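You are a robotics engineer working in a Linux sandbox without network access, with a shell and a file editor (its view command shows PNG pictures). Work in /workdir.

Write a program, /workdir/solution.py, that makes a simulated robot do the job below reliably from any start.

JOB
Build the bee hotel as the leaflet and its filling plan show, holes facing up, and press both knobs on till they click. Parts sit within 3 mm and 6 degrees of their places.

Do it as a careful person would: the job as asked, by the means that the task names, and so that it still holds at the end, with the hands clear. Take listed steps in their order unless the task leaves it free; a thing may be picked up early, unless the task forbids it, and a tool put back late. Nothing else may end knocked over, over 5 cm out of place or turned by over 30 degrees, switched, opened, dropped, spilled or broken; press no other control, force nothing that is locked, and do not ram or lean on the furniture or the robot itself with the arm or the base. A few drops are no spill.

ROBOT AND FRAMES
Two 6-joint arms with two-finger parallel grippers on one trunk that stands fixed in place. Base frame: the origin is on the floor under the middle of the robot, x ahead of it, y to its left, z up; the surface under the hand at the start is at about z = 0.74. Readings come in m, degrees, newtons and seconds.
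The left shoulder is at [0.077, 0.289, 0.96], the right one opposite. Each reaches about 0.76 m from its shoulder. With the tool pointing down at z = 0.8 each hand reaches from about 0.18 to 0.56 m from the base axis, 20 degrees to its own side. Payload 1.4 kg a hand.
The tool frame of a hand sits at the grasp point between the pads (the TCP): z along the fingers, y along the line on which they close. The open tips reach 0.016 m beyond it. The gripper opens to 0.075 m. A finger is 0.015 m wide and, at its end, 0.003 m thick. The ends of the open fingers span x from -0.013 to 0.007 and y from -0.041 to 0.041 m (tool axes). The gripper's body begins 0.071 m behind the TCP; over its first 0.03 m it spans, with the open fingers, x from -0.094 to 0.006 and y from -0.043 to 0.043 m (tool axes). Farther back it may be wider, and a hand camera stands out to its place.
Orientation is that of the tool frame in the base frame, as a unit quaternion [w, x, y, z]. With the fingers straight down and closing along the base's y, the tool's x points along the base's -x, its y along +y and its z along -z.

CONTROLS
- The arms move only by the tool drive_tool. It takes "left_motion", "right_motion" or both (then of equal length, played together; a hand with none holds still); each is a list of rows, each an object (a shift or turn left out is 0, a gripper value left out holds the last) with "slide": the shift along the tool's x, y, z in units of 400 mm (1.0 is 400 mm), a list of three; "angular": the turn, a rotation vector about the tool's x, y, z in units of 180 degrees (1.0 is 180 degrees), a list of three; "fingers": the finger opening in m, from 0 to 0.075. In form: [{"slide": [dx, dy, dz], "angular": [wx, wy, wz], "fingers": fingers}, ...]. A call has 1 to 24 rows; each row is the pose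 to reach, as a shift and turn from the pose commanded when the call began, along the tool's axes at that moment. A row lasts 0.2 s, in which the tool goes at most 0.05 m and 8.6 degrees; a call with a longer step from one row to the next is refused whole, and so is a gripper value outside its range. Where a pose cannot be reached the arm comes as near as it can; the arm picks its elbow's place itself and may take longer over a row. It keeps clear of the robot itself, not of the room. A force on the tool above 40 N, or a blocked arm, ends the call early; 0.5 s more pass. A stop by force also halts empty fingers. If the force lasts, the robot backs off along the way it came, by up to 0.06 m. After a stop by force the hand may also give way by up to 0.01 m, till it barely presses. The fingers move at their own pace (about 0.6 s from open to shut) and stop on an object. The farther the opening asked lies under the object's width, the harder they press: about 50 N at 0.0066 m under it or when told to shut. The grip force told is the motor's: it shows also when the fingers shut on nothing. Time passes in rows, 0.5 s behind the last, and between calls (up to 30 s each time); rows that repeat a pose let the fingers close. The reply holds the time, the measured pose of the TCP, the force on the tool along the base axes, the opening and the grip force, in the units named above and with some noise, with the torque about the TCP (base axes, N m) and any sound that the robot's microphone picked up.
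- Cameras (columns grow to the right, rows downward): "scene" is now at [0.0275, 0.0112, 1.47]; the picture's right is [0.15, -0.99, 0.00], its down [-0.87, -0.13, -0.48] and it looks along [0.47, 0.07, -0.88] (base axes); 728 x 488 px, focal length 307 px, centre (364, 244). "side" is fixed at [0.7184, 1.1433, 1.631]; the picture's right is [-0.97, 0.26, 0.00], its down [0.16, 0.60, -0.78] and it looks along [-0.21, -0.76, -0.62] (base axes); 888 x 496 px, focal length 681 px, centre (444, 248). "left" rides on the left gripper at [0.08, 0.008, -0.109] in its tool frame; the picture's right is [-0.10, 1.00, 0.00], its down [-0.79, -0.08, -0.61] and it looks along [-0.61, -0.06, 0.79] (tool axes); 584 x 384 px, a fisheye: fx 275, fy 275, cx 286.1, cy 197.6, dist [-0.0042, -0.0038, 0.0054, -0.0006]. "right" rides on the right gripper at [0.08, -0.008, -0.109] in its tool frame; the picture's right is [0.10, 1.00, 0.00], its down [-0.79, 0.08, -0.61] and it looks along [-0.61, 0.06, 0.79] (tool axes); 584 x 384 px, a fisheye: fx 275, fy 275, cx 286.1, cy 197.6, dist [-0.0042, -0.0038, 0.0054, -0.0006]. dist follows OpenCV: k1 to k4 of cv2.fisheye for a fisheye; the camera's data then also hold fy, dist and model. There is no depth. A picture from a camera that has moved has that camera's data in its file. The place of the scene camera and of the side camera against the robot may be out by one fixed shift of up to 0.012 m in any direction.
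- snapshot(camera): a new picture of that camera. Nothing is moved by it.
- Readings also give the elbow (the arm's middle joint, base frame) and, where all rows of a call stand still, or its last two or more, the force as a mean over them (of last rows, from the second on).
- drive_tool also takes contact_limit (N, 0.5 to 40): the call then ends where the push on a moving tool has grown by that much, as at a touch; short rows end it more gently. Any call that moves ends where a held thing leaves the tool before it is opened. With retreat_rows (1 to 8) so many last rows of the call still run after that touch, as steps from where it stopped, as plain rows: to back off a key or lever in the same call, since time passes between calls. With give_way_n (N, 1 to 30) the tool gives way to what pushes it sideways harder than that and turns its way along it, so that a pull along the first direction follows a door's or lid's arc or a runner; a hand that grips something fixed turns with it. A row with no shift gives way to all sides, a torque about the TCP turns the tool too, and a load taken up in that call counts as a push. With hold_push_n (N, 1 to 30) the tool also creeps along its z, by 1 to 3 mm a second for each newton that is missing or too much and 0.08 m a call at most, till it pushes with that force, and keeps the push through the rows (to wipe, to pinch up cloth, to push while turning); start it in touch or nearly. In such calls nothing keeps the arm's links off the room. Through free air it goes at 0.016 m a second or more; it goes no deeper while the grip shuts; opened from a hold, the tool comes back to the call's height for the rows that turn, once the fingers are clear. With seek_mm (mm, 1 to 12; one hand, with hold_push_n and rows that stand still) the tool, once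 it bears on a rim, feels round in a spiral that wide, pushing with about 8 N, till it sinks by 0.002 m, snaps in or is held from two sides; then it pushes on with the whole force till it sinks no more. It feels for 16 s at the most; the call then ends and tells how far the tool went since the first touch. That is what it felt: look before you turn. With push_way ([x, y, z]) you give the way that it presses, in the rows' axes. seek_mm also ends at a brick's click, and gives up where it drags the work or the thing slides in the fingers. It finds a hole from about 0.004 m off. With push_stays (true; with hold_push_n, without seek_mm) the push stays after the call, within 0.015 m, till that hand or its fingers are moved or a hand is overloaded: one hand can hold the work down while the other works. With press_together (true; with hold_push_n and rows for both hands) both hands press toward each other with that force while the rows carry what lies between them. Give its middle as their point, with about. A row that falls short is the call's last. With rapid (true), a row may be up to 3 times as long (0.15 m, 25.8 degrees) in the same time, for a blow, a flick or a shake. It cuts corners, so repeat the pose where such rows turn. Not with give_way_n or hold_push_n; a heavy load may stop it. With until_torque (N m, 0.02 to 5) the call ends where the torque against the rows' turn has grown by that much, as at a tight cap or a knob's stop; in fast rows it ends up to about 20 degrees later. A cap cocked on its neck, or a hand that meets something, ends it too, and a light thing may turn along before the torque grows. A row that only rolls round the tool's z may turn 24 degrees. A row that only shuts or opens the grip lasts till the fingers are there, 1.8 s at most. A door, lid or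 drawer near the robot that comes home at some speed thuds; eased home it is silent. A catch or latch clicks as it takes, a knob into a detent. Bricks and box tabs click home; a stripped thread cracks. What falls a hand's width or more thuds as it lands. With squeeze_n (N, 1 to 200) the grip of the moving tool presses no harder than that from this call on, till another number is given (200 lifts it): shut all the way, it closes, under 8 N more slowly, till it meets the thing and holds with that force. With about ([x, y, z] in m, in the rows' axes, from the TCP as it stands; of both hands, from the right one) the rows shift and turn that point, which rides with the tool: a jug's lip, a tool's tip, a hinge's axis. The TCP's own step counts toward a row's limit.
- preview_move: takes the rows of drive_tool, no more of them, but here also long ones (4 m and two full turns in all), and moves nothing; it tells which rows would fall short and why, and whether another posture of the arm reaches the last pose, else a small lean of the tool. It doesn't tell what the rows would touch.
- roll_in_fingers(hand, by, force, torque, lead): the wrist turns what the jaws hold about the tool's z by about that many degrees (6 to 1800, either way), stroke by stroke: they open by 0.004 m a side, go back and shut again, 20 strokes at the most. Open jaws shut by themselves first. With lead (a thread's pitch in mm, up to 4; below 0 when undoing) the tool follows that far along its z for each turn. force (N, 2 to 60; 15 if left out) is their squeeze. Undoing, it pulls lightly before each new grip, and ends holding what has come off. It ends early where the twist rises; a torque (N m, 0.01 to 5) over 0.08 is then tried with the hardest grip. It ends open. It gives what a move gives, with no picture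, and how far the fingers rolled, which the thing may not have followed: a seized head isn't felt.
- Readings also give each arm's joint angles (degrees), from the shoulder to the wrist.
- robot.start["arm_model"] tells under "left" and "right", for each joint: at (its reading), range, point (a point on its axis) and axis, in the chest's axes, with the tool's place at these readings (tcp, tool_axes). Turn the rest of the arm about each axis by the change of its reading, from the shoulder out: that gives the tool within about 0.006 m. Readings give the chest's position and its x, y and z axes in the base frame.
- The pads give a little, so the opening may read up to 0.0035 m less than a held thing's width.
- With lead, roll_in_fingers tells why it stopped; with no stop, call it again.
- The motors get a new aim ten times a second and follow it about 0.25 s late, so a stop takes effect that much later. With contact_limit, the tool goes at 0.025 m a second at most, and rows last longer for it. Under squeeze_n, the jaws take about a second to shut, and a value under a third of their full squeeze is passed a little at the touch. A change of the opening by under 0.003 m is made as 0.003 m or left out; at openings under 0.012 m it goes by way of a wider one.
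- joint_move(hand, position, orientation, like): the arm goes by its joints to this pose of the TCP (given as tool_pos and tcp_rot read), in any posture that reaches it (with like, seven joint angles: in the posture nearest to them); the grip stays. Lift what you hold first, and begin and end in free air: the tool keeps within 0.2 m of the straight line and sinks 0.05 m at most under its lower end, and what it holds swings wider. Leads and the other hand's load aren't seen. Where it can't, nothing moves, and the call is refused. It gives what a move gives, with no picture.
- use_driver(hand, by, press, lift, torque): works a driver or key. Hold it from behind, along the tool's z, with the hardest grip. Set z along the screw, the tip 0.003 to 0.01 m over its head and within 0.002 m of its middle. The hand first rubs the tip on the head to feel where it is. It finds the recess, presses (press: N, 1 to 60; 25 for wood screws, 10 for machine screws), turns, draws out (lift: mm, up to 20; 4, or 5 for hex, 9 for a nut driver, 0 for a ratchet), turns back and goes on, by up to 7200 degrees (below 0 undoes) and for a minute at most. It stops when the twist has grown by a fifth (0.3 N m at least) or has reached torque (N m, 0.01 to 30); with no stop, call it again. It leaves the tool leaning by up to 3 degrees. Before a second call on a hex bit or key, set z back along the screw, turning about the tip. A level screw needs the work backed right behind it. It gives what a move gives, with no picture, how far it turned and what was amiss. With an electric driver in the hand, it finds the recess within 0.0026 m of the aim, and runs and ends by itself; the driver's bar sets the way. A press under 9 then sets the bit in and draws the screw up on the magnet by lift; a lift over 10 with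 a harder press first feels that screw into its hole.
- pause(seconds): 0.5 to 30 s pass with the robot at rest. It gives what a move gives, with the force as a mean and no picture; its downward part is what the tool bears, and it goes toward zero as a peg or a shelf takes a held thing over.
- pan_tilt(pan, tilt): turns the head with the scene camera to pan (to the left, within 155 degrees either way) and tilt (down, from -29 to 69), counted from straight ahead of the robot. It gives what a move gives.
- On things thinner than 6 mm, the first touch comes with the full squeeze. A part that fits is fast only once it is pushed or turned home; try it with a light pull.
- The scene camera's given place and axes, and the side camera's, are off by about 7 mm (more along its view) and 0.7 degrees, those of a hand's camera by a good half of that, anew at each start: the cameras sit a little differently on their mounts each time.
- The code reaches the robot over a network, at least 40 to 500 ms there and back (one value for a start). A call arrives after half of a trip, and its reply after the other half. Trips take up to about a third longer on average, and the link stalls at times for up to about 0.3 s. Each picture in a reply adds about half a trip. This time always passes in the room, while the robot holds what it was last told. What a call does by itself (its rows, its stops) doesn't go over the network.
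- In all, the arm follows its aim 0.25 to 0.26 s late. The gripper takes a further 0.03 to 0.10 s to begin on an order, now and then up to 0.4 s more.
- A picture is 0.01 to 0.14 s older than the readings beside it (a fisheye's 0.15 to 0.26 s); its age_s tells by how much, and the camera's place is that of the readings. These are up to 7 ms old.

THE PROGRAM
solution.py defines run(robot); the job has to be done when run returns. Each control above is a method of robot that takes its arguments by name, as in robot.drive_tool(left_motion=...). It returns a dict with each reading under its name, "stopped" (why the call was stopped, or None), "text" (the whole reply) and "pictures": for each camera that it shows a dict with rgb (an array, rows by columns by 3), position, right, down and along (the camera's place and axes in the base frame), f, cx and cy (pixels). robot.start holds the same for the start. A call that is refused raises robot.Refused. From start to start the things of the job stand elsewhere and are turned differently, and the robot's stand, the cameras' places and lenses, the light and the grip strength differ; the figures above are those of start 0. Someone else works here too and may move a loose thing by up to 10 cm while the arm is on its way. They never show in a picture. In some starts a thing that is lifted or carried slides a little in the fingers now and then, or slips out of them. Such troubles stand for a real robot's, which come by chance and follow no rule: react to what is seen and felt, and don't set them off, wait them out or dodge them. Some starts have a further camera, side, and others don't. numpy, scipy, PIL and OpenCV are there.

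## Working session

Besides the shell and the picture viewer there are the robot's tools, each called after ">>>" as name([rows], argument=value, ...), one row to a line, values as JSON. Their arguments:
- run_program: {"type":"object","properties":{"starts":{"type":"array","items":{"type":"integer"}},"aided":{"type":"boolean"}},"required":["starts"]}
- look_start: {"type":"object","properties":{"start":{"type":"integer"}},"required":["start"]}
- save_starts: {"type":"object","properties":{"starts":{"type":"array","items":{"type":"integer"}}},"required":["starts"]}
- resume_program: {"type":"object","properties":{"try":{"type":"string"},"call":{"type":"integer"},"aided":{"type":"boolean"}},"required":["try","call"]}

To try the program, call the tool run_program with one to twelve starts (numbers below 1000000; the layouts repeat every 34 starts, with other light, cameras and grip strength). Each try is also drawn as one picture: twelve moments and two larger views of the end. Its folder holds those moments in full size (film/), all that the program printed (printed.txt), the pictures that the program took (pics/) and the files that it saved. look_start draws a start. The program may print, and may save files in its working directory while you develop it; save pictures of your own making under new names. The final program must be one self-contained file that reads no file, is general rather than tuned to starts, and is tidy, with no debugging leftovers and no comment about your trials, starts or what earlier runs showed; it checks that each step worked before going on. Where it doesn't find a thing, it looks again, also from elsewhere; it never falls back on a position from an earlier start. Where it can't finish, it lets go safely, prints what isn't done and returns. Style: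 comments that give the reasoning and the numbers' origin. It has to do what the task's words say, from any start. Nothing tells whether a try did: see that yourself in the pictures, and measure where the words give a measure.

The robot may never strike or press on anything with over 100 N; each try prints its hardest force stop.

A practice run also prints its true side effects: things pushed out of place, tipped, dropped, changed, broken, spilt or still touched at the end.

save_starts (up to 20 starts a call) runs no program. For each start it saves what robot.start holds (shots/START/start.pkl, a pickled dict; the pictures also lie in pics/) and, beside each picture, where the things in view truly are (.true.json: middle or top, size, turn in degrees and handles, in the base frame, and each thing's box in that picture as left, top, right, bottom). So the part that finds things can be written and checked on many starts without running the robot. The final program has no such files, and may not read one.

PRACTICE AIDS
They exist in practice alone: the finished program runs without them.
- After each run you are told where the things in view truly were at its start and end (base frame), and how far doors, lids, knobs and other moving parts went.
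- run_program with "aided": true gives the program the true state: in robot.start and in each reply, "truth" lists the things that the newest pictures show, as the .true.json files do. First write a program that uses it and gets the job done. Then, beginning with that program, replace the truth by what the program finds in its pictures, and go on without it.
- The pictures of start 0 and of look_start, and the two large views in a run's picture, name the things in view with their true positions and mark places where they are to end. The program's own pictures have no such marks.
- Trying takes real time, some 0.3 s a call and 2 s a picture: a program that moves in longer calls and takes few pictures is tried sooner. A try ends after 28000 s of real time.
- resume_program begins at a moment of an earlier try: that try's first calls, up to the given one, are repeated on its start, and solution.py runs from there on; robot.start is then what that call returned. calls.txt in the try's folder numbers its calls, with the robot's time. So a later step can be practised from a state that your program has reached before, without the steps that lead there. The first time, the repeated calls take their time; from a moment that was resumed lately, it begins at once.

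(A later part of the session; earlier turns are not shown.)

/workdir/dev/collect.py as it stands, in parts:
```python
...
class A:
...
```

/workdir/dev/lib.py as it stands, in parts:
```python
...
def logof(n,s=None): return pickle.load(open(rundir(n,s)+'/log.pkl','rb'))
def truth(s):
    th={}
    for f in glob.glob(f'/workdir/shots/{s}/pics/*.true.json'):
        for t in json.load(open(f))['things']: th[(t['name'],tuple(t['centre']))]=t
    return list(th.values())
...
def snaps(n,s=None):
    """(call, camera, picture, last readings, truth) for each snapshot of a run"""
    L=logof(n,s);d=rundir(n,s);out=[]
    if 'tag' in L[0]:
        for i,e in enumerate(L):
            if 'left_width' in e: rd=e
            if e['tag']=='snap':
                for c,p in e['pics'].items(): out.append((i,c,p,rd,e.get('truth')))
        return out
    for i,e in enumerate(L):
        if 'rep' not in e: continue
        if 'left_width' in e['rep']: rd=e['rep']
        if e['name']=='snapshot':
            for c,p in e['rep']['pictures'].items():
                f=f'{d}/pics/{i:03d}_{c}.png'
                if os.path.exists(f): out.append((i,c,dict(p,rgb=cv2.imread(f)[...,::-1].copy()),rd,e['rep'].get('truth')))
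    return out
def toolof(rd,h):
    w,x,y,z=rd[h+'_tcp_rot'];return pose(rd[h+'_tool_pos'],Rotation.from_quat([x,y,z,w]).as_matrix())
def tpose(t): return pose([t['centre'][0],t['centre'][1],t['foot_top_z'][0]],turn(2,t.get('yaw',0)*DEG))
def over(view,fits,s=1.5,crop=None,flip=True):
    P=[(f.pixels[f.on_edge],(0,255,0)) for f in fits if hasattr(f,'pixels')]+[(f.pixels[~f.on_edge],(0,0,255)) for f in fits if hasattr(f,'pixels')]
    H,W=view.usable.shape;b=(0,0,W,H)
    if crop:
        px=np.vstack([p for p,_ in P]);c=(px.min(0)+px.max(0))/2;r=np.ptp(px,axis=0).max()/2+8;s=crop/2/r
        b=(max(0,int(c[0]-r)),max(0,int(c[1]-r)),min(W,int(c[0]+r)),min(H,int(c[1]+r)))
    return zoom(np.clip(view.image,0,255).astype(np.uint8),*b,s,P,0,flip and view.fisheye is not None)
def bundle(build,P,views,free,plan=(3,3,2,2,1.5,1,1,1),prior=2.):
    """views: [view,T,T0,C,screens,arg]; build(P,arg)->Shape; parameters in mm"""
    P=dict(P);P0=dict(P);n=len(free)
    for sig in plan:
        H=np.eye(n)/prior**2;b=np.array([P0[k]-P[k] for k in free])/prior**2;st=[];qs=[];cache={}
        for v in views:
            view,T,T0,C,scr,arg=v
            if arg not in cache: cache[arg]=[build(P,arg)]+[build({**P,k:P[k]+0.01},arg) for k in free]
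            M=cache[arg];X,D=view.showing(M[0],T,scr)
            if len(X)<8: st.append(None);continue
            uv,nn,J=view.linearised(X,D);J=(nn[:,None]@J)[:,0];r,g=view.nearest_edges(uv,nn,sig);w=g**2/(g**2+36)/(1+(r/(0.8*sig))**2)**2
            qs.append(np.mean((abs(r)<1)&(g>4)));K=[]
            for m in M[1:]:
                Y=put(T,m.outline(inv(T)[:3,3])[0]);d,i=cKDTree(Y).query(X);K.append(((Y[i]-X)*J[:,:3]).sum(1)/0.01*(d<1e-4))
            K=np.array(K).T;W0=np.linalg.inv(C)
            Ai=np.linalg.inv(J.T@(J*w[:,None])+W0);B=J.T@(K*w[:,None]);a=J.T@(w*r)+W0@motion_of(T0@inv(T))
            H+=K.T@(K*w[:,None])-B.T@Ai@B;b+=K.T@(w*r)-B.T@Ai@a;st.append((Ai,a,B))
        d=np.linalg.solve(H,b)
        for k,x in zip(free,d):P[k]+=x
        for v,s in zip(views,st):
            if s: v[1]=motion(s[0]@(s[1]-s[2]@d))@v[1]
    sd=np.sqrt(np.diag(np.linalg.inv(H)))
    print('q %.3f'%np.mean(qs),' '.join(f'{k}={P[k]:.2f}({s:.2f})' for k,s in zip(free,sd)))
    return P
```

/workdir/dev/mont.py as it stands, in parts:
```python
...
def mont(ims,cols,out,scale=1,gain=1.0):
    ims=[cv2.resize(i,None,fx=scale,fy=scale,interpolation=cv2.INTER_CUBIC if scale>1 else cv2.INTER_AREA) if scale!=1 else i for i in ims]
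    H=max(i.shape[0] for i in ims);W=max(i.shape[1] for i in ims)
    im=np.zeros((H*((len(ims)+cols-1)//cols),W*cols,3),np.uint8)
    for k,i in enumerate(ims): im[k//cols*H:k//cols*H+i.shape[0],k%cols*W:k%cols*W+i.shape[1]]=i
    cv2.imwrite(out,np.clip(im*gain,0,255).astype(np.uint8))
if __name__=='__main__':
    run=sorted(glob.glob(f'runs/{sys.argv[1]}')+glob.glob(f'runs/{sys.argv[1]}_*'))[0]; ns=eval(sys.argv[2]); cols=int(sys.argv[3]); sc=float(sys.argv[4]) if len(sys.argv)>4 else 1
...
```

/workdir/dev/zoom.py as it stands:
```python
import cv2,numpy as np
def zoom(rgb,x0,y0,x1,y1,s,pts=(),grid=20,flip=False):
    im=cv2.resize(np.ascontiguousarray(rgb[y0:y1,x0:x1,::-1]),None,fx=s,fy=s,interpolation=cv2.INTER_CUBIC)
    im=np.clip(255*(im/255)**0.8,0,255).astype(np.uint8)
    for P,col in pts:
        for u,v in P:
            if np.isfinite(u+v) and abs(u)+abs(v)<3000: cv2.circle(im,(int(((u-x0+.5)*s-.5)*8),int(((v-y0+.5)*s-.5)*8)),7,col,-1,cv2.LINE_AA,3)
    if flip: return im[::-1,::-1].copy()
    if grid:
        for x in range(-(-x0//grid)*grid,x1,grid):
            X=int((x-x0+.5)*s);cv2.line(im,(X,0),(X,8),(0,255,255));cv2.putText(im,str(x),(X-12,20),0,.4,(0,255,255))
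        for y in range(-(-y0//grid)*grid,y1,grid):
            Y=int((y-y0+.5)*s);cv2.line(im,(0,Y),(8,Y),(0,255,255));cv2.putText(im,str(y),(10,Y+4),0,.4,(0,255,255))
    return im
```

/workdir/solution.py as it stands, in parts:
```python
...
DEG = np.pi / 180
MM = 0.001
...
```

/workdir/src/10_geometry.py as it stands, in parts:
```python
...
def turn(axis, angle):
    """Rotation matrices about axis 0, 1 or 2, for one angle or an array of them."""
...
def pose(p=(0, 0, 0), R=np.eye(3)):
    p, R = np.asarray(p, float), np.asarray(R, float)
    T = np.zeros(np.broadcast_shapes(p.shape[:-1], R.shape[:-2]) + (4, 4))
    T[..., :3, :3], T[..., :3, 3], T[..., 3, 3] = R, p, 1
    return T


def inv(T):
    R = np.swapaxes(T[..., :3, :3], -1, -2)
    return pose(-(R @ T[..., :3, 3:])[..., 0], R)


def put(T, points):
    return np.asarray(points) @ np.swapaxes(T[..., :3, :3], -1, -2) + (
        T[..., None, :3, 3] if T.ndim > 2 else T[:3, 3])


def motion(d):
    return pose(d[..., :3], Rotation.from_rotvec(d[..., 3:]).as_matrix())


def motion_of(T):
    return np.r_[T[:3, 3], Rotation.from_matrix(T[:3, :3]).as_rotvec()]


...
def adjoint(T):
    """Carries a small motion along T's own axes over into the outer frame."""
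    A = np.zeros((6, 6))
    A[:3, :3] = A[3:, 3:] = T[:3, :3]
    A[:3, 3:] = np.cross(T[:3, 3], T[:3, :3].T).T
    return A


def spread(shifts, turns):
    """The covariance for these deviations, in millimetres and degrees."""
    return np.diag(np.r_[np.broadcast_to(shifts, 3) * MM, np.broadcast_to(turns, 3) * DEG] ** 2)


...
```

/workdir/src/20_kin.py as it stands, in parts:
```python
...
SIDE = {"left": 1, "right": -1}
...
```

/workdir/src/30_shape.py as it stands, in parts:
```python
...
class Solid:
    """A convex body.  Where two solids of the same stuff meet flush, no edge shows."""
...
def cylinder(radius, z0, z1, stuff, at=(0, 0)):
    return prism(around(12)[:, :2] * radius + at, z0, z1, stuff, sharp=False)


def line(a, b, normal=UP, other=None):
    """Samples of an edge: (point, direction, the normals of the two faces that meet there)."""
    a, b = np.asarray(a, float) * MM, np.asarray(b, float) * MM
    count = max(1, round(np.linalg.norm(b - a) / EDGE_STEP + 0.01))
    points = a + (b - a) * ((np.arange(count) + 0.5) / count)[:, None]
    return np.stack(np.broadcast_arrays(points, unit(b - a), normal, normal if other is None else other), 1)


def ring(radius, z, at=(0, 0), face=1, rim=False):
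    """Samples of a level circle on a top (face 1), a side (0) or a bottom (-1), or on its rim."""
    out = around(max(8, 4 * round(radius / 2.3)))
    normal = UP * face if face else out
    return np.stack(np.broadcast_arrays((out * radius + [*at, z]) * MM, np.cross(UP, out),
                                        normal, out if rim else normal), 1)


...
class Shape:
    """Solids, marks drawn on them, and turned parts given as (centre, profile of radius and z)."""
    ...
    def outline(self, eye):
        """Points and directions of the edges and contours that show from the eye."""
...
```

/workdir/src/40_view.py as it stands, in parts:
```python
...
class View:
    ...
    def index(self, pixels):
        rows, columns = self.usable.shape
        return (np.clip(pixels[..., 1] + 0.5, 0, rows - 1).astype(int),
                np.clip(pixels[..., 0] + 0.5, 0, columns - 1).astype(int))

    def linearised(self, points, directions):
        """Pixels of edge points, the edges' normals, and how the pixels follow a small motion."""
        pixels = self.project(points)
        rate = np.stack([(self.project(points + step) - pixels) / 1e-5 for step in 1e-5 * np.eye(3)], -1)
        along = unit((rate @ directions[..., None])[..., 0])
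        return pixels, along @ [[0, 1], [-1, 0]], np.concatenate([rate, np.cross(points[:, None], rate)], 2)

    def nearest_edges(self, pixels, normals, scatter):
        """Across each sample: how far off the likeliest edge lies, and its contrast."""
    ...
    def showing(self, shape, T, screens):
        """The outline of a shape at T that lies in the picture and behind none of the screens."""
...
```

```bash
cd /workdir; python3 - <<'E'
exec(open('/workdir/dev/lib.py').read())
L=logof(9,2);print([(i,e['name'],list(e['rep']['pictures'])) for i,e in enumerate(L) if e['rep']['pictures'] or e['name'] not in('drive_tool',)])
for n in(4,5,6,7,8):
    try: print(n,[(i,c[0],rd[c+'_width']) for i,c,p,rd,t in snaps(n) if c in SIDE and rd[c+'_width']<.074])
    except Exception as e: print(n,e)
E
head -30 runs/009_start2/calls.txt | cut -c1-100; ls runs/007_start16/pics | grep png | tr '\n' ' '
```

```text
[(0, 'start', ['scene', 'right', 'left', 'side']), (1, 'joint_move', []), (2, 'joint_move', []), (7, 'pan_tilt', []), (8, 'snapshot', ['scene']), (14, 'snapshot', ['left']), (18, 'snapshot', ['left']), (22, 'snapshot', ['left']), (27, 'snapshot', ['left']), (31, 'snapshot', ['left']), (34, 'snapshot', ['left']), (36, 'snapshot', ['left']), (38, 'snapshot', ['left']), (40, 'snapshot', ['left']), (49, 'snapshot', ['right']), (53, 'snapshot', ['right']), (57, 'snapshot', ['right']), (60, 'snapshot', ['right']), (62, 'snapshot', ['right']), (64, 'snapshot', ['right']), (67, 'snapshot', ['right']), (72, 'snapshot', ['scene'])]
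4 []
5 []
6 []
7 []
8 []
1 0.9 s joint_move
2 1.7 s joint_move
3 7.2 s drive_tool
4 9.2 s drive_tool
5 14.6 s drive_tool
6 16.0 s drive_tool
7 17.3 s pan_tilt
8 17.4 s snapshot
9 22.9 s drive_tool
10 24.9 s drive_tool
11 30.4 s drive_tool
12 31.4 s drive_tool
13 34.6 s drive_tool
14 34.7 s snapshot
15 38.0 s drive_tool
16 43.1 s drive_tool
17 46.3 s drive_tool
18 46.4 s snapshot
19 49.3 s drive_tool
20 54.3 s drive_tool
21 56.4 s drive_tool
22 56.5 s snapshot
23 58.6 s drive_tool
24 64.0 s drive_tool
25 65.0 s drive_tool
26 67.1 s drive_tool
27 67.2 s snapshot
28 69.3 s drive_tool
29 74.7 s drive_tool
30 76.7 s drive_tool
000_left.png 000_right.png 000_scene.png 000_side.png 003_left.png 005_left.png 008_left.png 010_left.png 012_left.png 015_left.png 018_right.png 021_right.png 023_right.png 025_right.png 028_right.png 030_right.png 034_right.png 037_right.png 039_right.png 048_left.png 053_left.png 062_left.png 067_left.png 073_left.png 082_left.png 087_left.png 093_left.png 102_left.png 107_left.png 113_left.png 121_left.png 
```

```bash
cd /workdir; python3 - <<'E'
s=open('/workdir/dev/lib.py').read()
s=s.replace("""            if e['tag']=='snap':""","""            if i and e['pics']:""")
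s=s.replace("""    for i,e in enumerate(L):
        if 'rep' not in e: continue""","""    F=sorted((f for f in glob.glob(d+'/pics/*.png') if not os.path.basename(f).startswith('000')),key=lambda f:int(os.path.basename(f).split('_')[0]))
    for i,e in enumerate(L):
        if 'rep' not in e: continue""")
s=s.replace("""                f=f'{d}/pics/{i:03d}_{c}.png'
                if os.path.exists(f): out""","""                f=F.pop(0) if F else None
                if f and c in f: out""")
open('/workdir/dev/lib.py','w').write(s)
exec(s)
print([(i,c[0],rd[c+'_width']) for i,c,p,rd,t in snaps(7) if c in SIDE])
print([(i,c[0],rd.get(c+'_width')) for i,c,p,rd,t in snaps(9,2)])
E
```

```text
[(3, 'l', 0.075), (5, 'l', 0.0549), (7, 'l', 0.0441), (9, 'l', 0.0239), (11, 'l', 0.012), (13, 'l', 0.0), (16, 'r', 0.075), (18, 'r', 0.0549), (20, 'r', 0.0441), (22, 'r', 0.0239), (24, 'r', 0.012), (26, 'r', 0.0), (29, 'r', 0.0747), (31, 'r', 0.0747), (33, 'r', 0.0747), (40, 'l', 0.075), (45, 'l', 0.075), (52, 'l', 0.075), (57, 'l', 0.075), (62, 'l', 0.075), (69, 'l', 0.075), (74, 'l', 0.075), (79, 'l', 0.075), (86, 'l', 0.075), (91, 'l', 0.075), (96, 'l', 0.075), (103, 'l', 0.075)]
[(8, 's', None), (14, 'l', 0.075), (18, 'l', 0.075), (22, 'l', 0.075), (27, 'l', 0.075), (31, 'l', 0.075), (34, 'l', 0.0441), (36, 'l', 0.0239), (38, 'l', 0.012), (40, 'l', 0.075), (49, 'r', 0.075), (53, 'r', 0.075), (57, 'r', 0.075), (60, 'r', 0.0441), (62, 'r', 0.0239), (64, 'r', 0.012), (67, 'r', 0.075), (72, 's', None)]
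```

```bash
cd /workdir; python3 - <<'E'
s=open('/workdir/dev/lib.py').read()
a=s.index('def bundle')
s=s[:a]+'''def bundle(build,P,views,free,plan=(3,3,2,2,1.5,1,1,1),prior=2.):
    """views: [[(view,arg,screens)],T,T0,C]; build(P,arg)->Shape; parameters in mm"""
    P=dict(P);P0=dict(P);n=len(free)
    for sig in plan:
        H=np.eye(n)/prior**2;b=np.array([P0[k]-P[k] for k in free])/prior**2;st=[];qs=[];cache={}
        for grp,T,T0,C in views:
            W0=np.linalg.inv(C);A=W0.copy();B=np.zeros((6,n));a=W0@motion_of(T0@inv(T))
            for view,arg,scr in grp:
                if arg not in cache: cache[arg]=[build(P,arg)]+[build({**P,k:P[k]+0.01},arg) for k in free]
                M=cache[arg];X,D=view.showing(M[0],T,scr)
                if len(X)<8: continue
                uv,nn,J=view.linearised(X,D);J=(nn[:,None]@J)[:,0];r,g=view.nearest_edges(uv,nn,sig);w=g**2/(g**2+36)/(1+(r/(0.8*sig))**2)**2
                qs.append(np.mean((abs(r)<1)&(g>4)));K=[]
                for m in M[1:]:
                    Y=put(T,m.outline(inv(T)[:3,3])[0]);d,i=cKDTree(Y).query(X);K.append(((Y[i]-X)*J[:,:3]).sum(1)/0.01*(d<1e-4))
                K=np.array(K).T;A+=J.T@(J*w[:,None]);B+=J.T@(K*w[:,None]);a+=J.T@(w*r);H+=K.T@(K*w[:,None]);b+=K.T@(w*r)
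            Ai=np.linalg.inv(A);H-=B.T@Ai@B;b-=B.T@Ai@a;st.append((Ai,a,B))
        d=np.linalg.solve(H,b)
        for k,x in zip(free,d):P[k]+=x
        for v,s in zip(views,st): v[1]=motion(s[0]@(s[1]-s[2]@d))@v[1]
    sd=np.sqrt(np.diag(np.linalg.inv(H)))
    print('q %.3f'%np.mean(qs),' '.join(f'{k}={P[k]:.2f}({s:.2f})' for k,s in zip(free,sd)))
    return P
'''
open('/workdir/dev/lib.py','w').write(s)
E
cat > tmp/fing.py <<'E'
exec(open('/workdir/dev/lib.py').read())
MOUNT={h:pose([.0801,.0077*s,-.1092 if s>0 else -.1109],np.array([[-.0973*s,.9953,0],[-.7870,-.0770*s,-.6121],[-.6092,-.0596*s,.7908]]).T) for h,s in SIDE.items()}
for h in MOUNT: u,_,v=np.linalg.svd(MOUNT[h][:3,:3]);MOUNT[h][:3,:3]=u@v
def fing(P,w):
    M=[];w=w*500
    for s in(1,-1):
        O=[(P['ox0'],P['o0'],P['tz']-1),(P['ox0'],P['o1'],0),(P['ox0'],P['o2'],-14),(P['ox1'],P['o3'],-30),(P['ox1'],P['o4'],-45)]
        I=[(P['ix0'],0,12),(P['ix0']-14,P['i1'],P['iz1']),(P['ix0']-50,P['i2'],P['iz2'])]
        for C in(O,I):
            C=[(x,s*(w+y),z) for x,y,z in C]
            M+=[line(a,b,[1,0,0]) for a,b in zip(C,C[1:])]
        M+=[line((P['tx'],s*(w+0.6),P['tz']),(P['tx'],s*(w+1.6),P['tz']),[1,0,0])]*3
    return Shape([box(0,1,0,1,-200,-199,'x',False)],M)
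P=dict(ox0=7,ox1=7,o0=3,o1=5,o2=8,o3=14,o4=21,tz=16,tx=7,ix0=-5,i1=0,i2=0,iz1=-2,iz2=-38)
G={}
for n,s in [(7,16)]+[(9,s) for s in(2,3,5,9,22,23,25)]:
    for i,c,p,rd,t in snaps(n,s):
        if c in SIDE and not(n==7 and i>27) and rd[c+'_width']>.005 and rd[c+'_width'] not in [a[1] for a in G.get((s,c),[])]: G.setdefault((s,c),[]).append((View(p),rd[c+'_width'],()))
V=[]
for (s,h),g in G.items():
    T0=inv(MOUNT[h]);C=spread(4,.4);f=Fit(g[0][0],fing(P,g[0][1]),T0,C);V.append([g,f.pose,T0,C])
P=bundle(fing,P,V,[k for k in P if k not in('tz','ox0')],plan=(4,4,3,3,2,2,1.5,1,1,1),prior=3)
ims=[]
for (s,h),v in zip(G,V):
    print(s,h,(motion_of(inv(MOUNT[h])@inv(v[1]))*[1e3,1e3,1e3,57.3,57.3,57.3]).round(2),[round(Fit(a,fing(P,w),v[1],spread(.1,.02)).match,2) for a,w,_ in v[0]])
for v in V[2:4]:
  for a,w,_ in v[0][:3]: ims.append(over(a,[Fit(a,fing(P,w),v[1],spread(.1,.02))],crop=600))
mont(ims,3,'tmp/a.png');pickle.dump((P,{k:v[1] for k,v in zip(G,V)}),open('tmp/fing.pkl','wb'))
E
time python3 tmp/fing.py
```

```text
q 0.854 ox1=7.12(0.20) o0=2.35(0.10) o1=5.13(0.08) o2=7.61(0.11) o3=14.18(0.21) o4=20.46(0.20) tx=5.23(0.19) ix0=-4.85(0.52) i1=0.21(0.05) i2=2.72(0.07) iz1=-2.55(0.65) iz2=-42.53(0.75)
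16 left [ 4.21  1.72 -0.02 -0.11  0.1   0.09] [np.float64(0.92), np.float64(0.95), np.float64(0.89), np.float64(0.92), np.float64(0.91)]
16 right [-1.52  0.89  1.7  -0.05  0.21  0.31] [np.float64(0.89), np.float64(0.93), np.float64(0.85), np.float64(0.89), np.float64(0.89)]
2 left [-5.64 -1.29  2.79  0.03 -0.19 -0.09] [np.float64(0.95), np.float64(0.93), np.float64(0.91), np.float64(0.92)]
2 right [ 1.97 -0.51 -8.99 -0.26  0.05  0.15] [np.float64(0.93), np.float64(0.89), np.float64(0.88), np.float64(0.89)]
3 left [ 4.56 -0.85 -5.6  -0.03  0.03 -0.02] [np.float64(0.84), np.float64(0.91), np.float64(0.86), np.float64(0.8)]
3 right [ 3.3  -4.82 -1.   -0.25 -0.02 -0.12] [np.float64(0.93), np.float64(0.91), np.float64(0.93), np.float64(0.93), np.float64(0.92)]
5 left [ -2.43   0.23 -12.28   0.15   0.15   0.05] [np.float64(0.92), np.float64(0.86), np.float64(0.84), np.float64(0.82)]
5 right [ 0.34  0.59  0.54  0.22  0.32 -0.1 ] [np.float64(0.88), np.float64(0.85), np.float64(0.84), np.float64(0.91)]
9 left [-1.92  0.35  2.16  0.1   0.19  0.15] [np.float64(0.89), np.float64(0.95), np.float64(0.89), np.float64(0.88)]
9 right [ 2.31 -0.72  0.91  0.15  0.47 -0.01] [np.float64(0.82), np.float64(0.92), np.float64(0.86), np.float64(0.89)]
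22 left [ 1.73  3.62 -7.72  0.06 -0.13 -0.45] [np.float64(0.93), np.float64(0.82), np.float64(0.76), np.float64(0.86)]
22 right [-1.02 -2.42  2.58  0.22  0.31  0.26] [np.float64(0.88), np.float64(0.95), np.float64(0.84), np.float64(0.91)]
23 left [  1.75   3.02 -13.12  -0.32   0.23   0.1 ] [np.float64(0.59), np.float64(0.2), np.float64(0.24), np.float64(0.22)]
23 right [-2.71  1.13  1.52  0.13  0.07  0.02] [np.float64(0.88), np.float64(0.82), np.float64(0.82), np.float64(0.89)]
25 left [-3.39  0.5  -0.78 -0.28 -0.32  0.18] [np.float64(0.92), np.float64(0.95), np.float64(0.85), np.float64(0.86)]
25 right [-3.07  1.74 -0.9   0.31  0.62 -0.31] [np.float64(0.92), np.float64(0.89), np.float64(0.89), np.float64(0.92), np.float64(0.86)]
real	0m15.322s
user	0m13.859s
sys	0m1.447s
```

View /workdir/tmp/a.png

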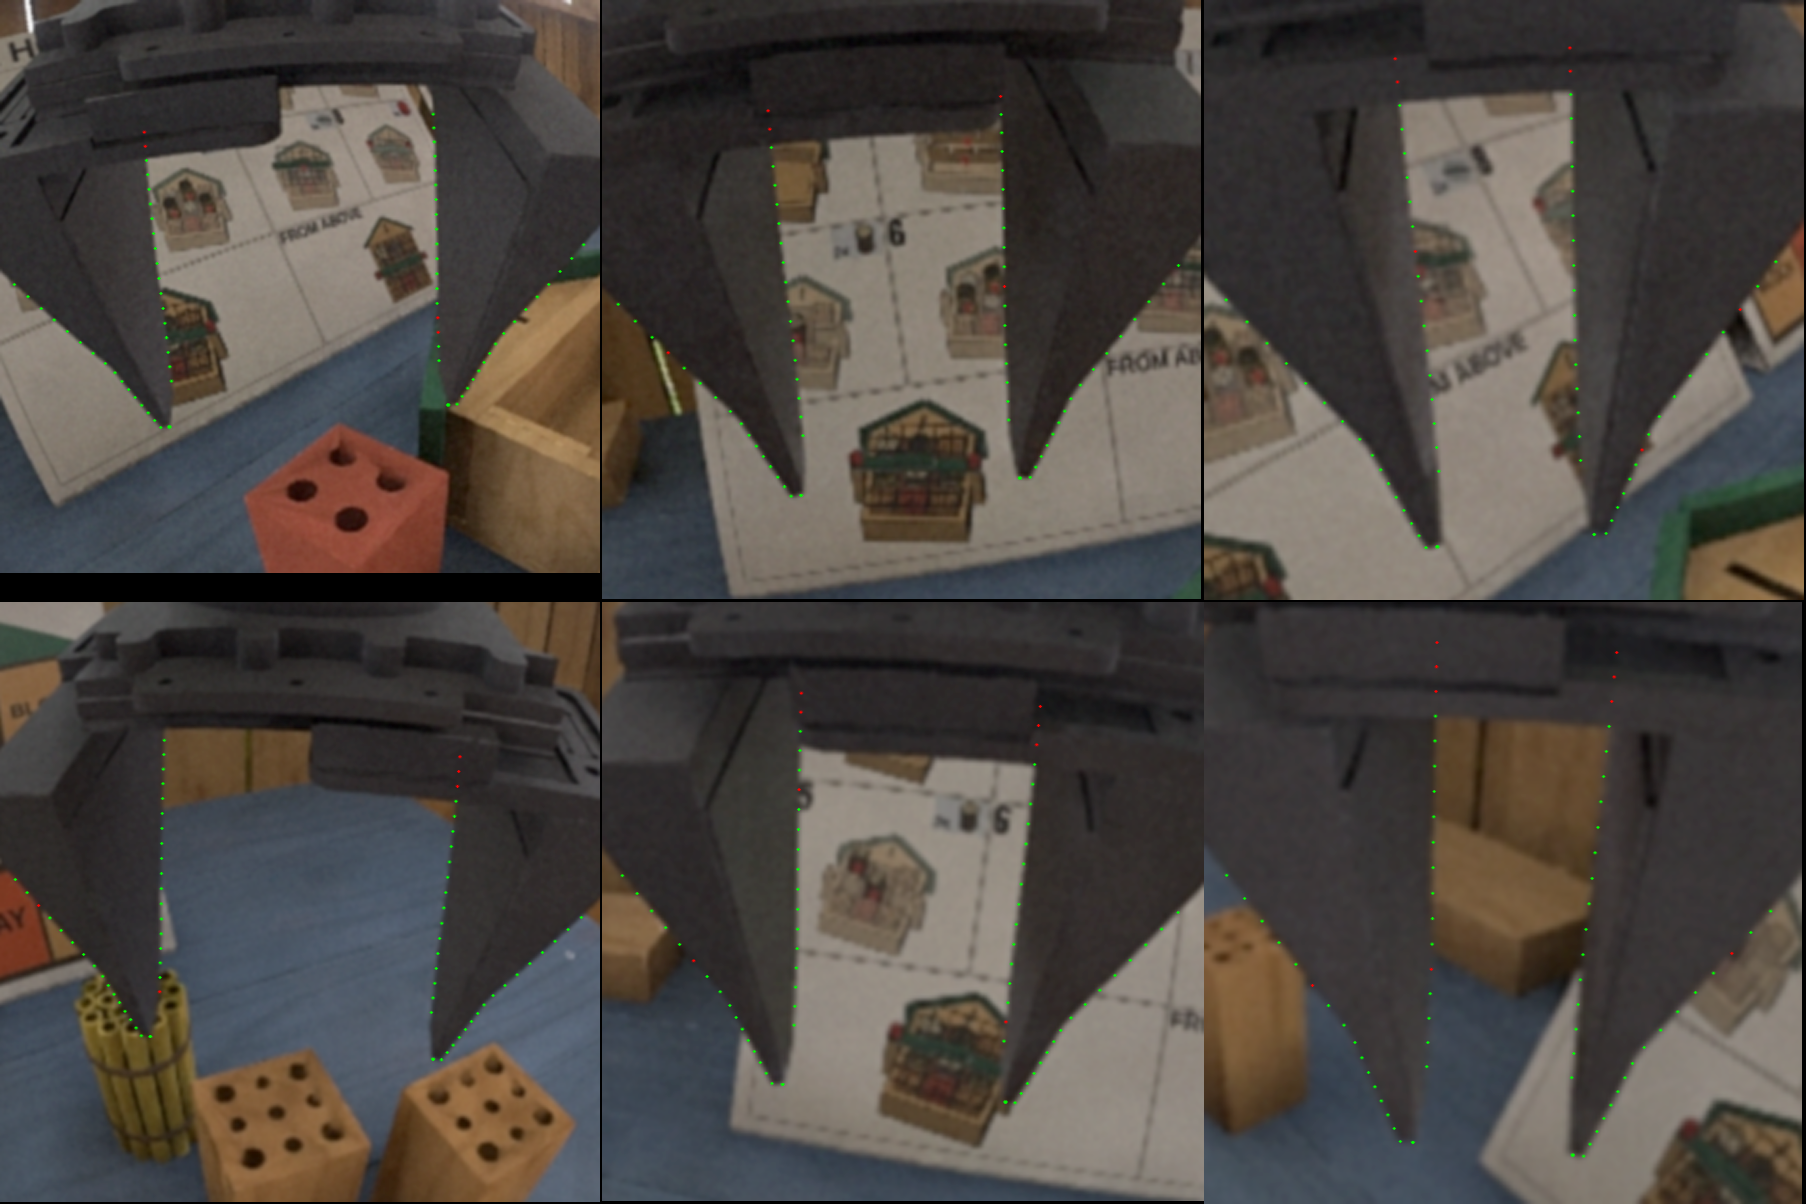

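```bash
cd /workdir; cat > tmp/obj.py <<'E'
exec(open('/workdir/tmp/fing.py').read().split('def fing')[0])
def gripper_screen(w):
    S=[box(-100,12,-48,48,-130,-58,'g',False)]
    for s in(1,-1):
        S.append(Solid([(x,s*(w*500+y),z) for x,y,z in[(7,0,16),(7,3,16),(-3,0,16),(-3,3,16),(7,0,-62),(7,29,-62),(-70,2,-62),(-70,20,-62)]],'g',False))
    return Shape(S)
def block(P,_):
    return Shape([box(-P['w'],P['w'],-P['w'],P['w'],0,85,'b')],[ring(P['r1'] if i*j else P['r2'] if i or j else P['r3'],85,(i*P['p'],j*P['p'])) for i in(-1,0,1) for j in(-1,0,1)])
def clay(P,_):
    return Shape([box(-P['w'],P['w'],-P['w'],P['w'],0,85,'b')],[ring(P['r1'],85,(i*P['p'],j*P['p'])) for i in(-1,1) for j in(-1,1)])
def log(P,_):
    return Shape([cylinder(P['w'],0,85,'b')],[ring(P['w'],85,rim=True),ring(P['w'],0,face=-1,rim=True),ring(P['r1'],85),ring(P['r2'],85)],[((0,0),[(P['w'],z) for z in np.linspace(0,85,20)])])
def reeds(P,_):
    return Shape([cylinder(19,0,85,'b')],[ring(P['r1'],85,rim=True),ring(P['r2'],0,face=-1,rim=True)],[((0,0),[(P['w'],z) for z in np.linspace(0,85,20)])])
def knob(P,_):
    pr=[(P['r0'],0),(P['r1'],3),(P['r2'],6),(P['r3'],9),(P['r4'],12),(P['r5'],15),(P['r6'],18),(P['r7'],20.5),(4,P['h']-.7),(0.1,P['h'])]
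    return Shape([cylinder(8,0,18,'k')],[ring(P['r0'],0,face=-1,rim=True)],[((0,0),pr)])
def guard(P,_):
    return Shape([box(-118,118,-P['w'],P['w'],P['z0'],P['z1'],'g'),box(-P['rl'],P['rl'],-P['rw'],P['rw'],P['z1'],P['z2'],'g')],[ring(P['r'],P['z1'],(s*P['p'],0)) for s in(1,-1)])
def rack(P,_):
    S=[box(-P['bx'],P['bx'],-P['by'],P['by'],0,6,'r')]
    for k,y in enumerate((-64.5,-21.5,21.5,64.5)):
        L=86 if k<2 else 80;n=P['n'];st='l' if k<2 else 's';z=(6,P['nz'],66) if k<2 else(66,72-P['nz'],6);t=P['t']
        S+=[box(-L,L,y-t,y+t,z[0],z[1],st)]+[box(a,b,y-t,y+t,z[1],z[2],st) for a,b in((-L,-29-n),(-29+n,29-n),(29+n,L))]
    e=[-P['by']]+[y+s*P['sl'] for y in(-64.5,-21.5,21.5,64.5) for s in(-1,1)]+[P['by']]
    S+=[box(s*P['c0'],s*P['c1'],a,b,6,P['ch'],'r') for s in(1,-1) for a,b in zip(e[::2],e[1::2])]
    return Shape(S)
K={'drilled':(block,dict(w=22,r1=3.3,r2=2.3,r3=2.3,p=13.5)),'clay':(clay,dict(w=22,r1=4.3,p=11.5)),'log':(log,dict(w=21.5,r1=19,r2=3.5)),'reed':(reeds,dict(w=21,r1=21,r2=21)),
 'knob':(knob,dict(r0=10,r1=11,r2=11.7,r3=12,r4=12,r5=11.5,r6=10,r7=7.5,h=23)),'guard':(guard,dict(w=12,z0=2,z1=12,z2=28,rl=35,rw=7,r=4.7,p=106)),
 'rack':(rack,dict(bx=50,by=83,n=7,nz=36,t=6,sl=7,c0=38,c1=50,ch=26))}
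MT=pickle.load(open('tmp/fing.pkl','rb'))[1]
def gather(kind,build,P,far=.30,minq=.55):
    V=[]
    for n,s in [(6,16)]+[(9,s) for s in(2,3,5,9,22,25)]:
        for i,c,p,rd,t in snaps(n,s):
            if c not in SIDE: continue
            t=t or truth(s);view=None;Tc=toolof(rd,c)@inv(MT[s,c]);Ts=[tpose(x) for x in t if kind in x['name']]
            if kind=='rack':
                D=[x for x in truth(s) if 'div' in x['name']];Ts=[pose([*np.mean([d['centre'][:2] for d in D],0),.74],turn(2,D[0]['yaw']*DEG))] if len(D)==4 else []
            for Tw in Ts:
                T=inv(Tc)@Tw;c0=put(T,[0,0,.04])
                if np.linalg.norm(c0)>far or abs(c0[1])>.55*c0[2] or abs(c0[0])>c0[2]: continue
                view=view or View(p);scr=[(gripper_screen(rd[c+'_width']),MT[s,c],2*MM)];A=adjoint(pose(c0));C=A@spread(12,2)@A.T
                f=Fit(view,build(P,0),T,C,scr)
                if f.match>minq and f.samples>(14 if kind=='knob' else 50): V.append([[(view,0,scr)],f.pose,T,C])
    return V
if __name__=='__main__':
  ims=[]
  for kind in sys.argv[1:]:
    build,P=K[kind];V=gather(kind,build,P,.36 if kind in('rack','guard') else .3,.45 if kind=='rack' else .55);print(kind,len(V),end=' ')
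    P=bundle(build,P,V,list(P),prior=3);V.sort(key=lambda v:np.linalg.norm(v[1][:3,3]))
    for v in V[:4]: ims.append(over(v[0][0][0],[Fit(v[0][0][0],build(P,0),v[1],spread(.1,.02),v[0][0][2])],crop=440 if len(sys.argv)>3 else 800))
  mont(ims,4 if len(sys.argv)>3 else 2,'tmp/a.png')
E
time python3 tmp/obj.py drilled clay log reed knob
```

```text
drilled 29 q 0.887 w=22.20(0.08) r1=3.47(0.04) r2=2.45(0.04) r3=2.51(0.07) p=13.14(0.06)
clay 12 q 0.892 w=22.40(0.12) r1=4.47(0.07) p=9.72(0.08)
log 19 q 0.769 w=22.42(0.13) r1=20.79(0.15) r2=3.68(0.09)
reed 29 q 0.844 w=21.48(0.10) r1=20.58(0.14) r2=20.81(0.22)
knob 13 q 0.956 r0=11.79(0.20) r1=12.62(0.57) r2=12.66(0.75) r3=11.59(0.80) r4=12.89(0.88) r5=11.81(0.97) r6=11.44(1.32) r7=9.10(2.06) h=23.00(3.00)
real	0m48.235s
user	0m45.822s
sys	0m2.520s
```

View /workdir/tmp/a.png

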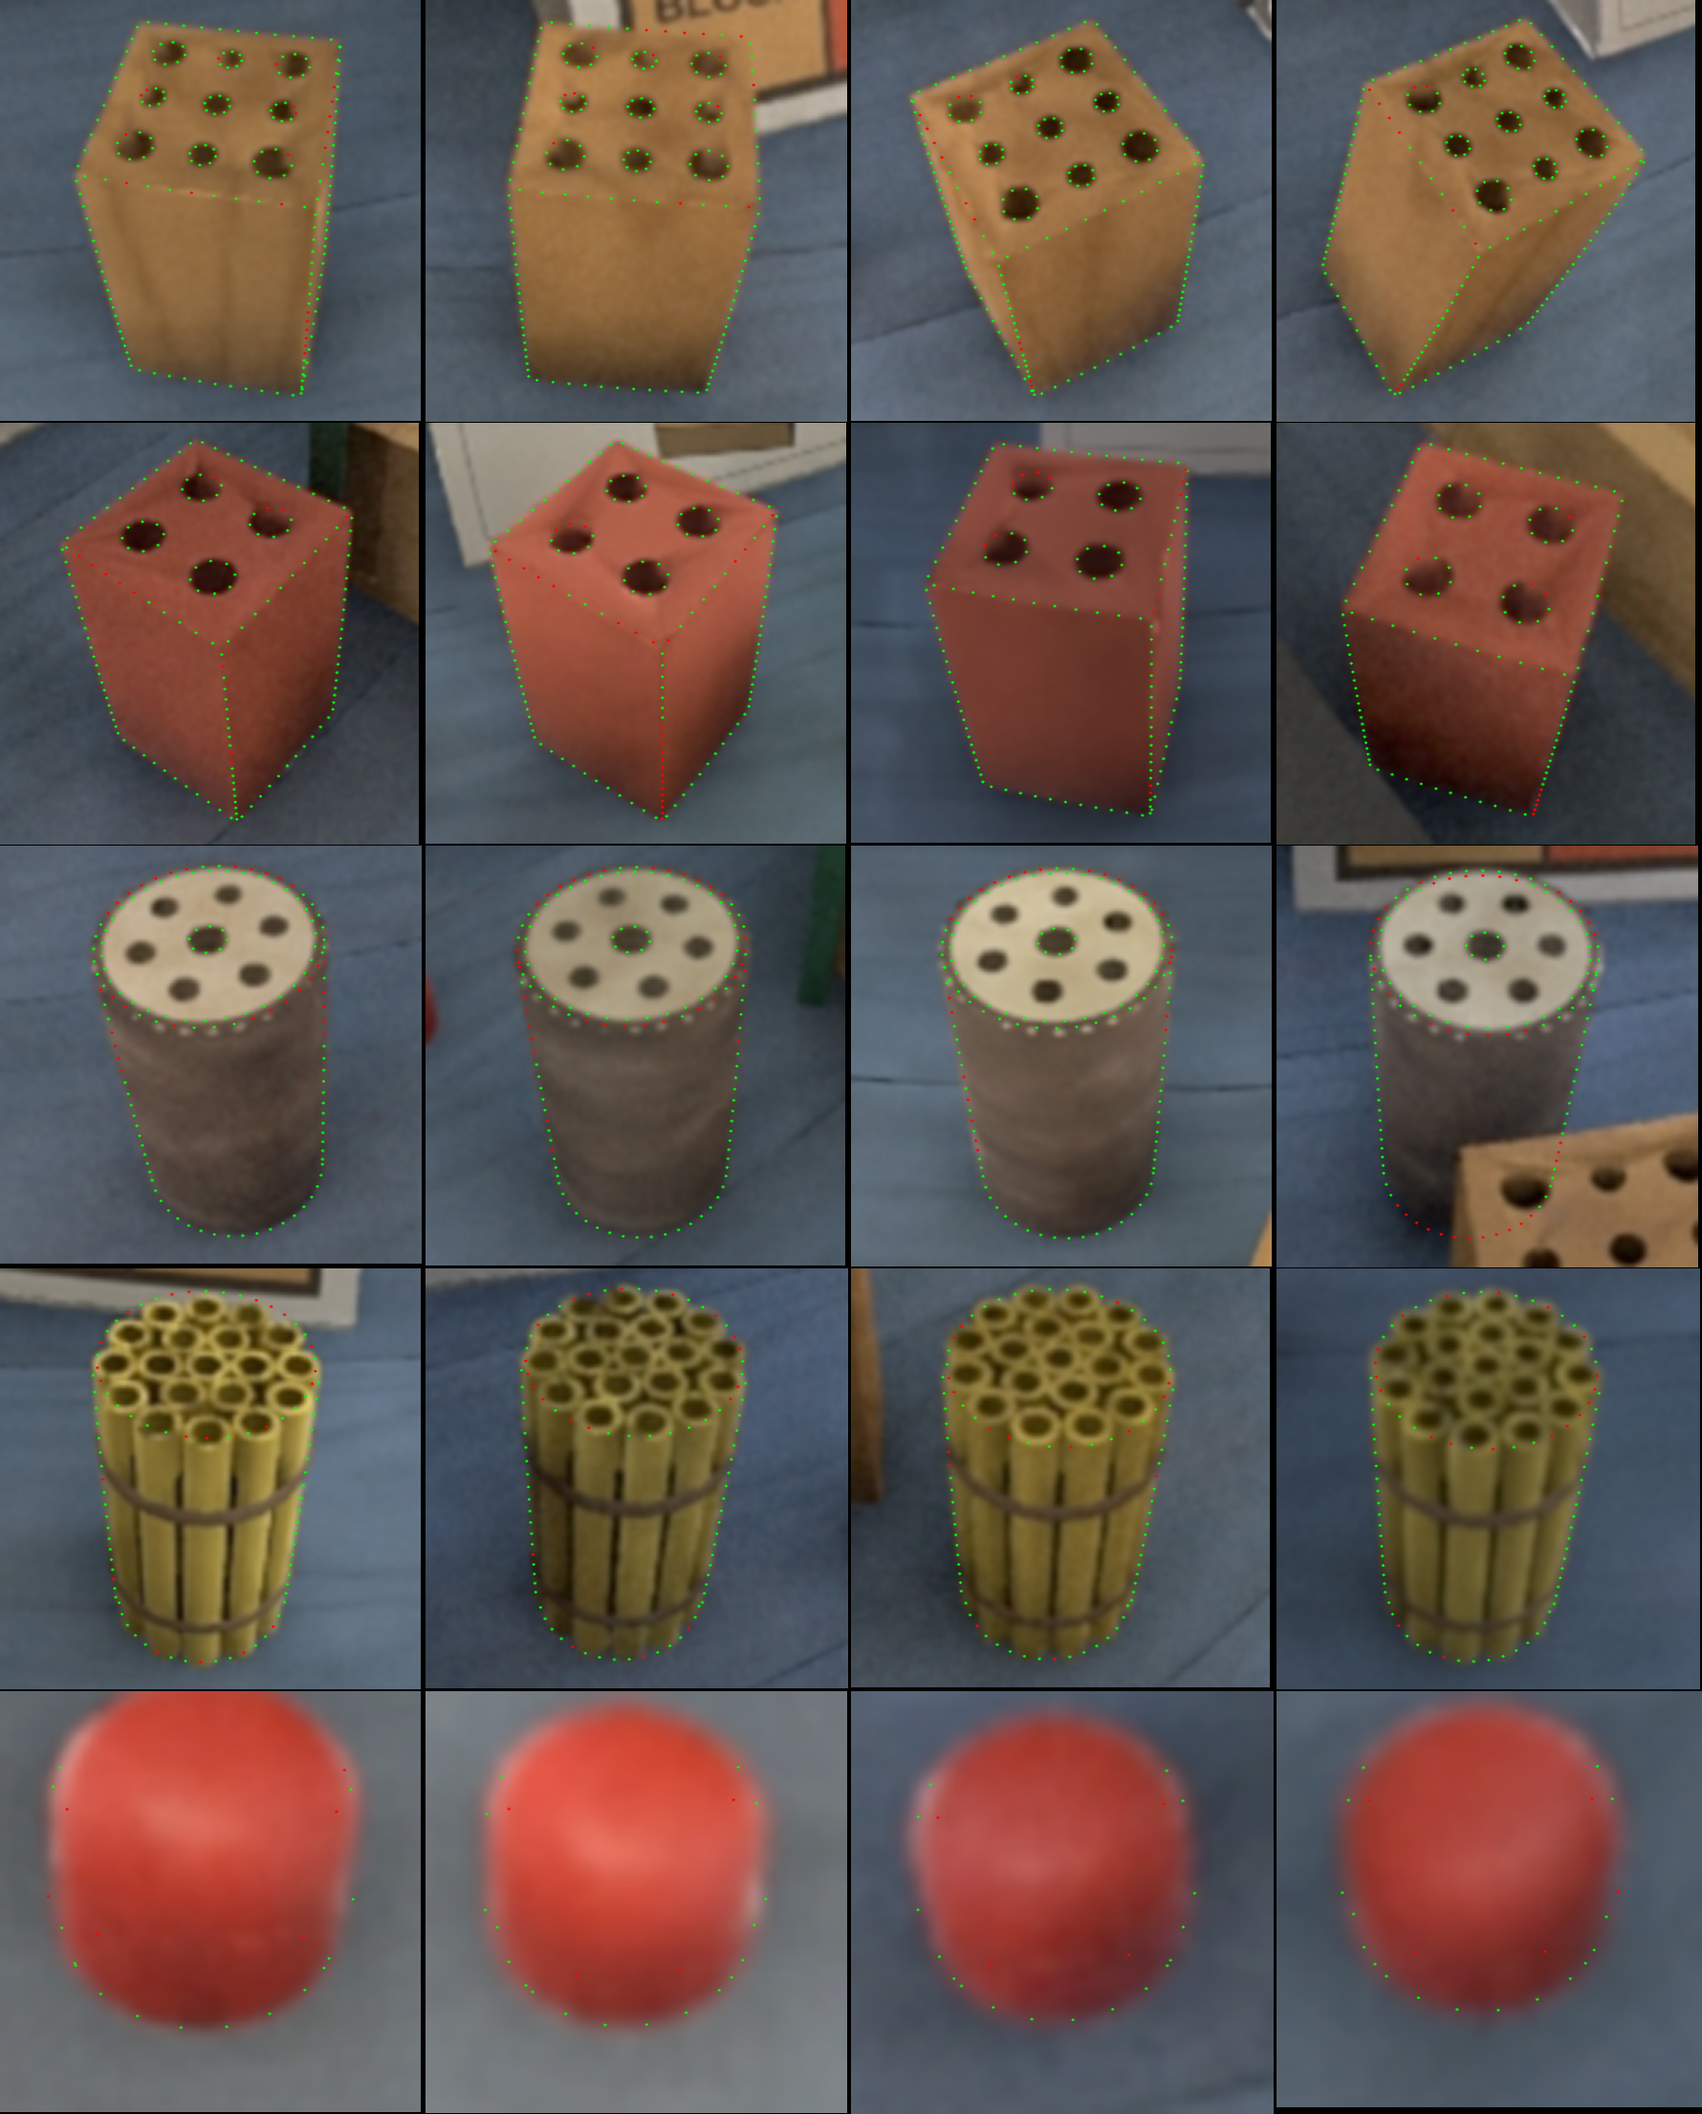

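```bash
cd /workdir; python3 - <<'E'
s=open('tmp/obj.py').read()
s=s.replace("[ring(P['w'],85,rim=True),ring(P['w'],0,face=-1,rim=True),ring(P['r1'],85)","[ring(P['w'],0,face=-1,rim=True),ring(P['r1'],85)")
s=s.replace("ring(P['r2'],0,face=-1,rim=True)],[((0,0),[(P['w'],z) for z in np.linspace(0,85,20)])])\ndef knob","ring(P['r2'],0,face=-1,rim=True),ring(2.7,85)]+[ring(P['rb'],z+d*P['d'],face=0) for z in(P['z1'],P['z2']) for d in(-1,1)],[((0,0),[(P['w'],z) for z in np.linspace(0,85,20)])])\ndef knob")
s=s.replace("dict(w=21,r1=21,r2=21)","dict(w=21.4,r1=20.6,r2=20.8,rb=21.5,z1=19,z2=64,d=1.2)")
a=s.index("    pr=[(P['r0']");b=s.index("    return Shape([cylinder(8")
s=s[:a]+"    a=np.linspace(0,np.pi/2,24);pr=[(P['r0']+(P['r']-P['r0'])*t,P['z']*t) for t in np.linspace(0,1,6)[:-1]]+list(zip(P['r']-P['c']+P['c']*np.cos(a),P['z']+(P['h']-P['z'])*np.sin(a)))\n"+s[b:]
s=s.replace("dict(r0=10,r1=11,r2=11.7,r3=12,r4=12,r5=11.5,r6=10,r7=7.5,h=23)","dict(r0=11.5,r=12,z=15,c=10,h=23)")
s=s.replace("crop=440 if len(sys.argv)>3 else 800","crop=400 if kind not in('rack','guard') else 800").replace("V[:4]","V[:2]").replace("mont(ims,4 if len(sys.argv)>3 else 2,'tmp/a.png')","mont(ims,3 if len(sys.argv)>3 else 2,'tmp/a.png' if len(sys.argv)>3 else 'tmp/b.png')")
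open('tmp/obj.py','w').write(s)
E
python3 tmp/obj.py log reed knob & python3 tmp/obj.py guard rack; wait
```

```text
log 21 q 0.905 w=22.37(0.12) r1=19.84(0.14) r2=3.47(0.08)
reed 31 q 0.855 w=21.59(0.09) r1=20.42(0.13) r2=20.77(0.16) rb=21.72(0.11) z1=17.45(0.38) z2=61.75(0.32) d=0.03(0.17)
knob 13 q 0.994 r0=12.03(0.22) r=12.23(0.19) z=12.98(0.88) c=10.55(2.75) h=22.97(1.38)
guard 11 q 0.922 w=10.94(0.04) z0=1.51(1.59) z1=12.76(1.57) z2=27.96(1.59) rl=34.12(0.16) rw=7.15(0.07) r=4.48(0.09) p=106.16(0.19)
rack 15 q 0.791 bx=52.56(0.37) by=85.27(0.07) n=7.29(0.04) nz=35.58(0.18) t=5.84(0.01) sl=7.40(0.05) c0=42.08(0.06) c1=56.50(0.19) ch=22.65(0.14)
```

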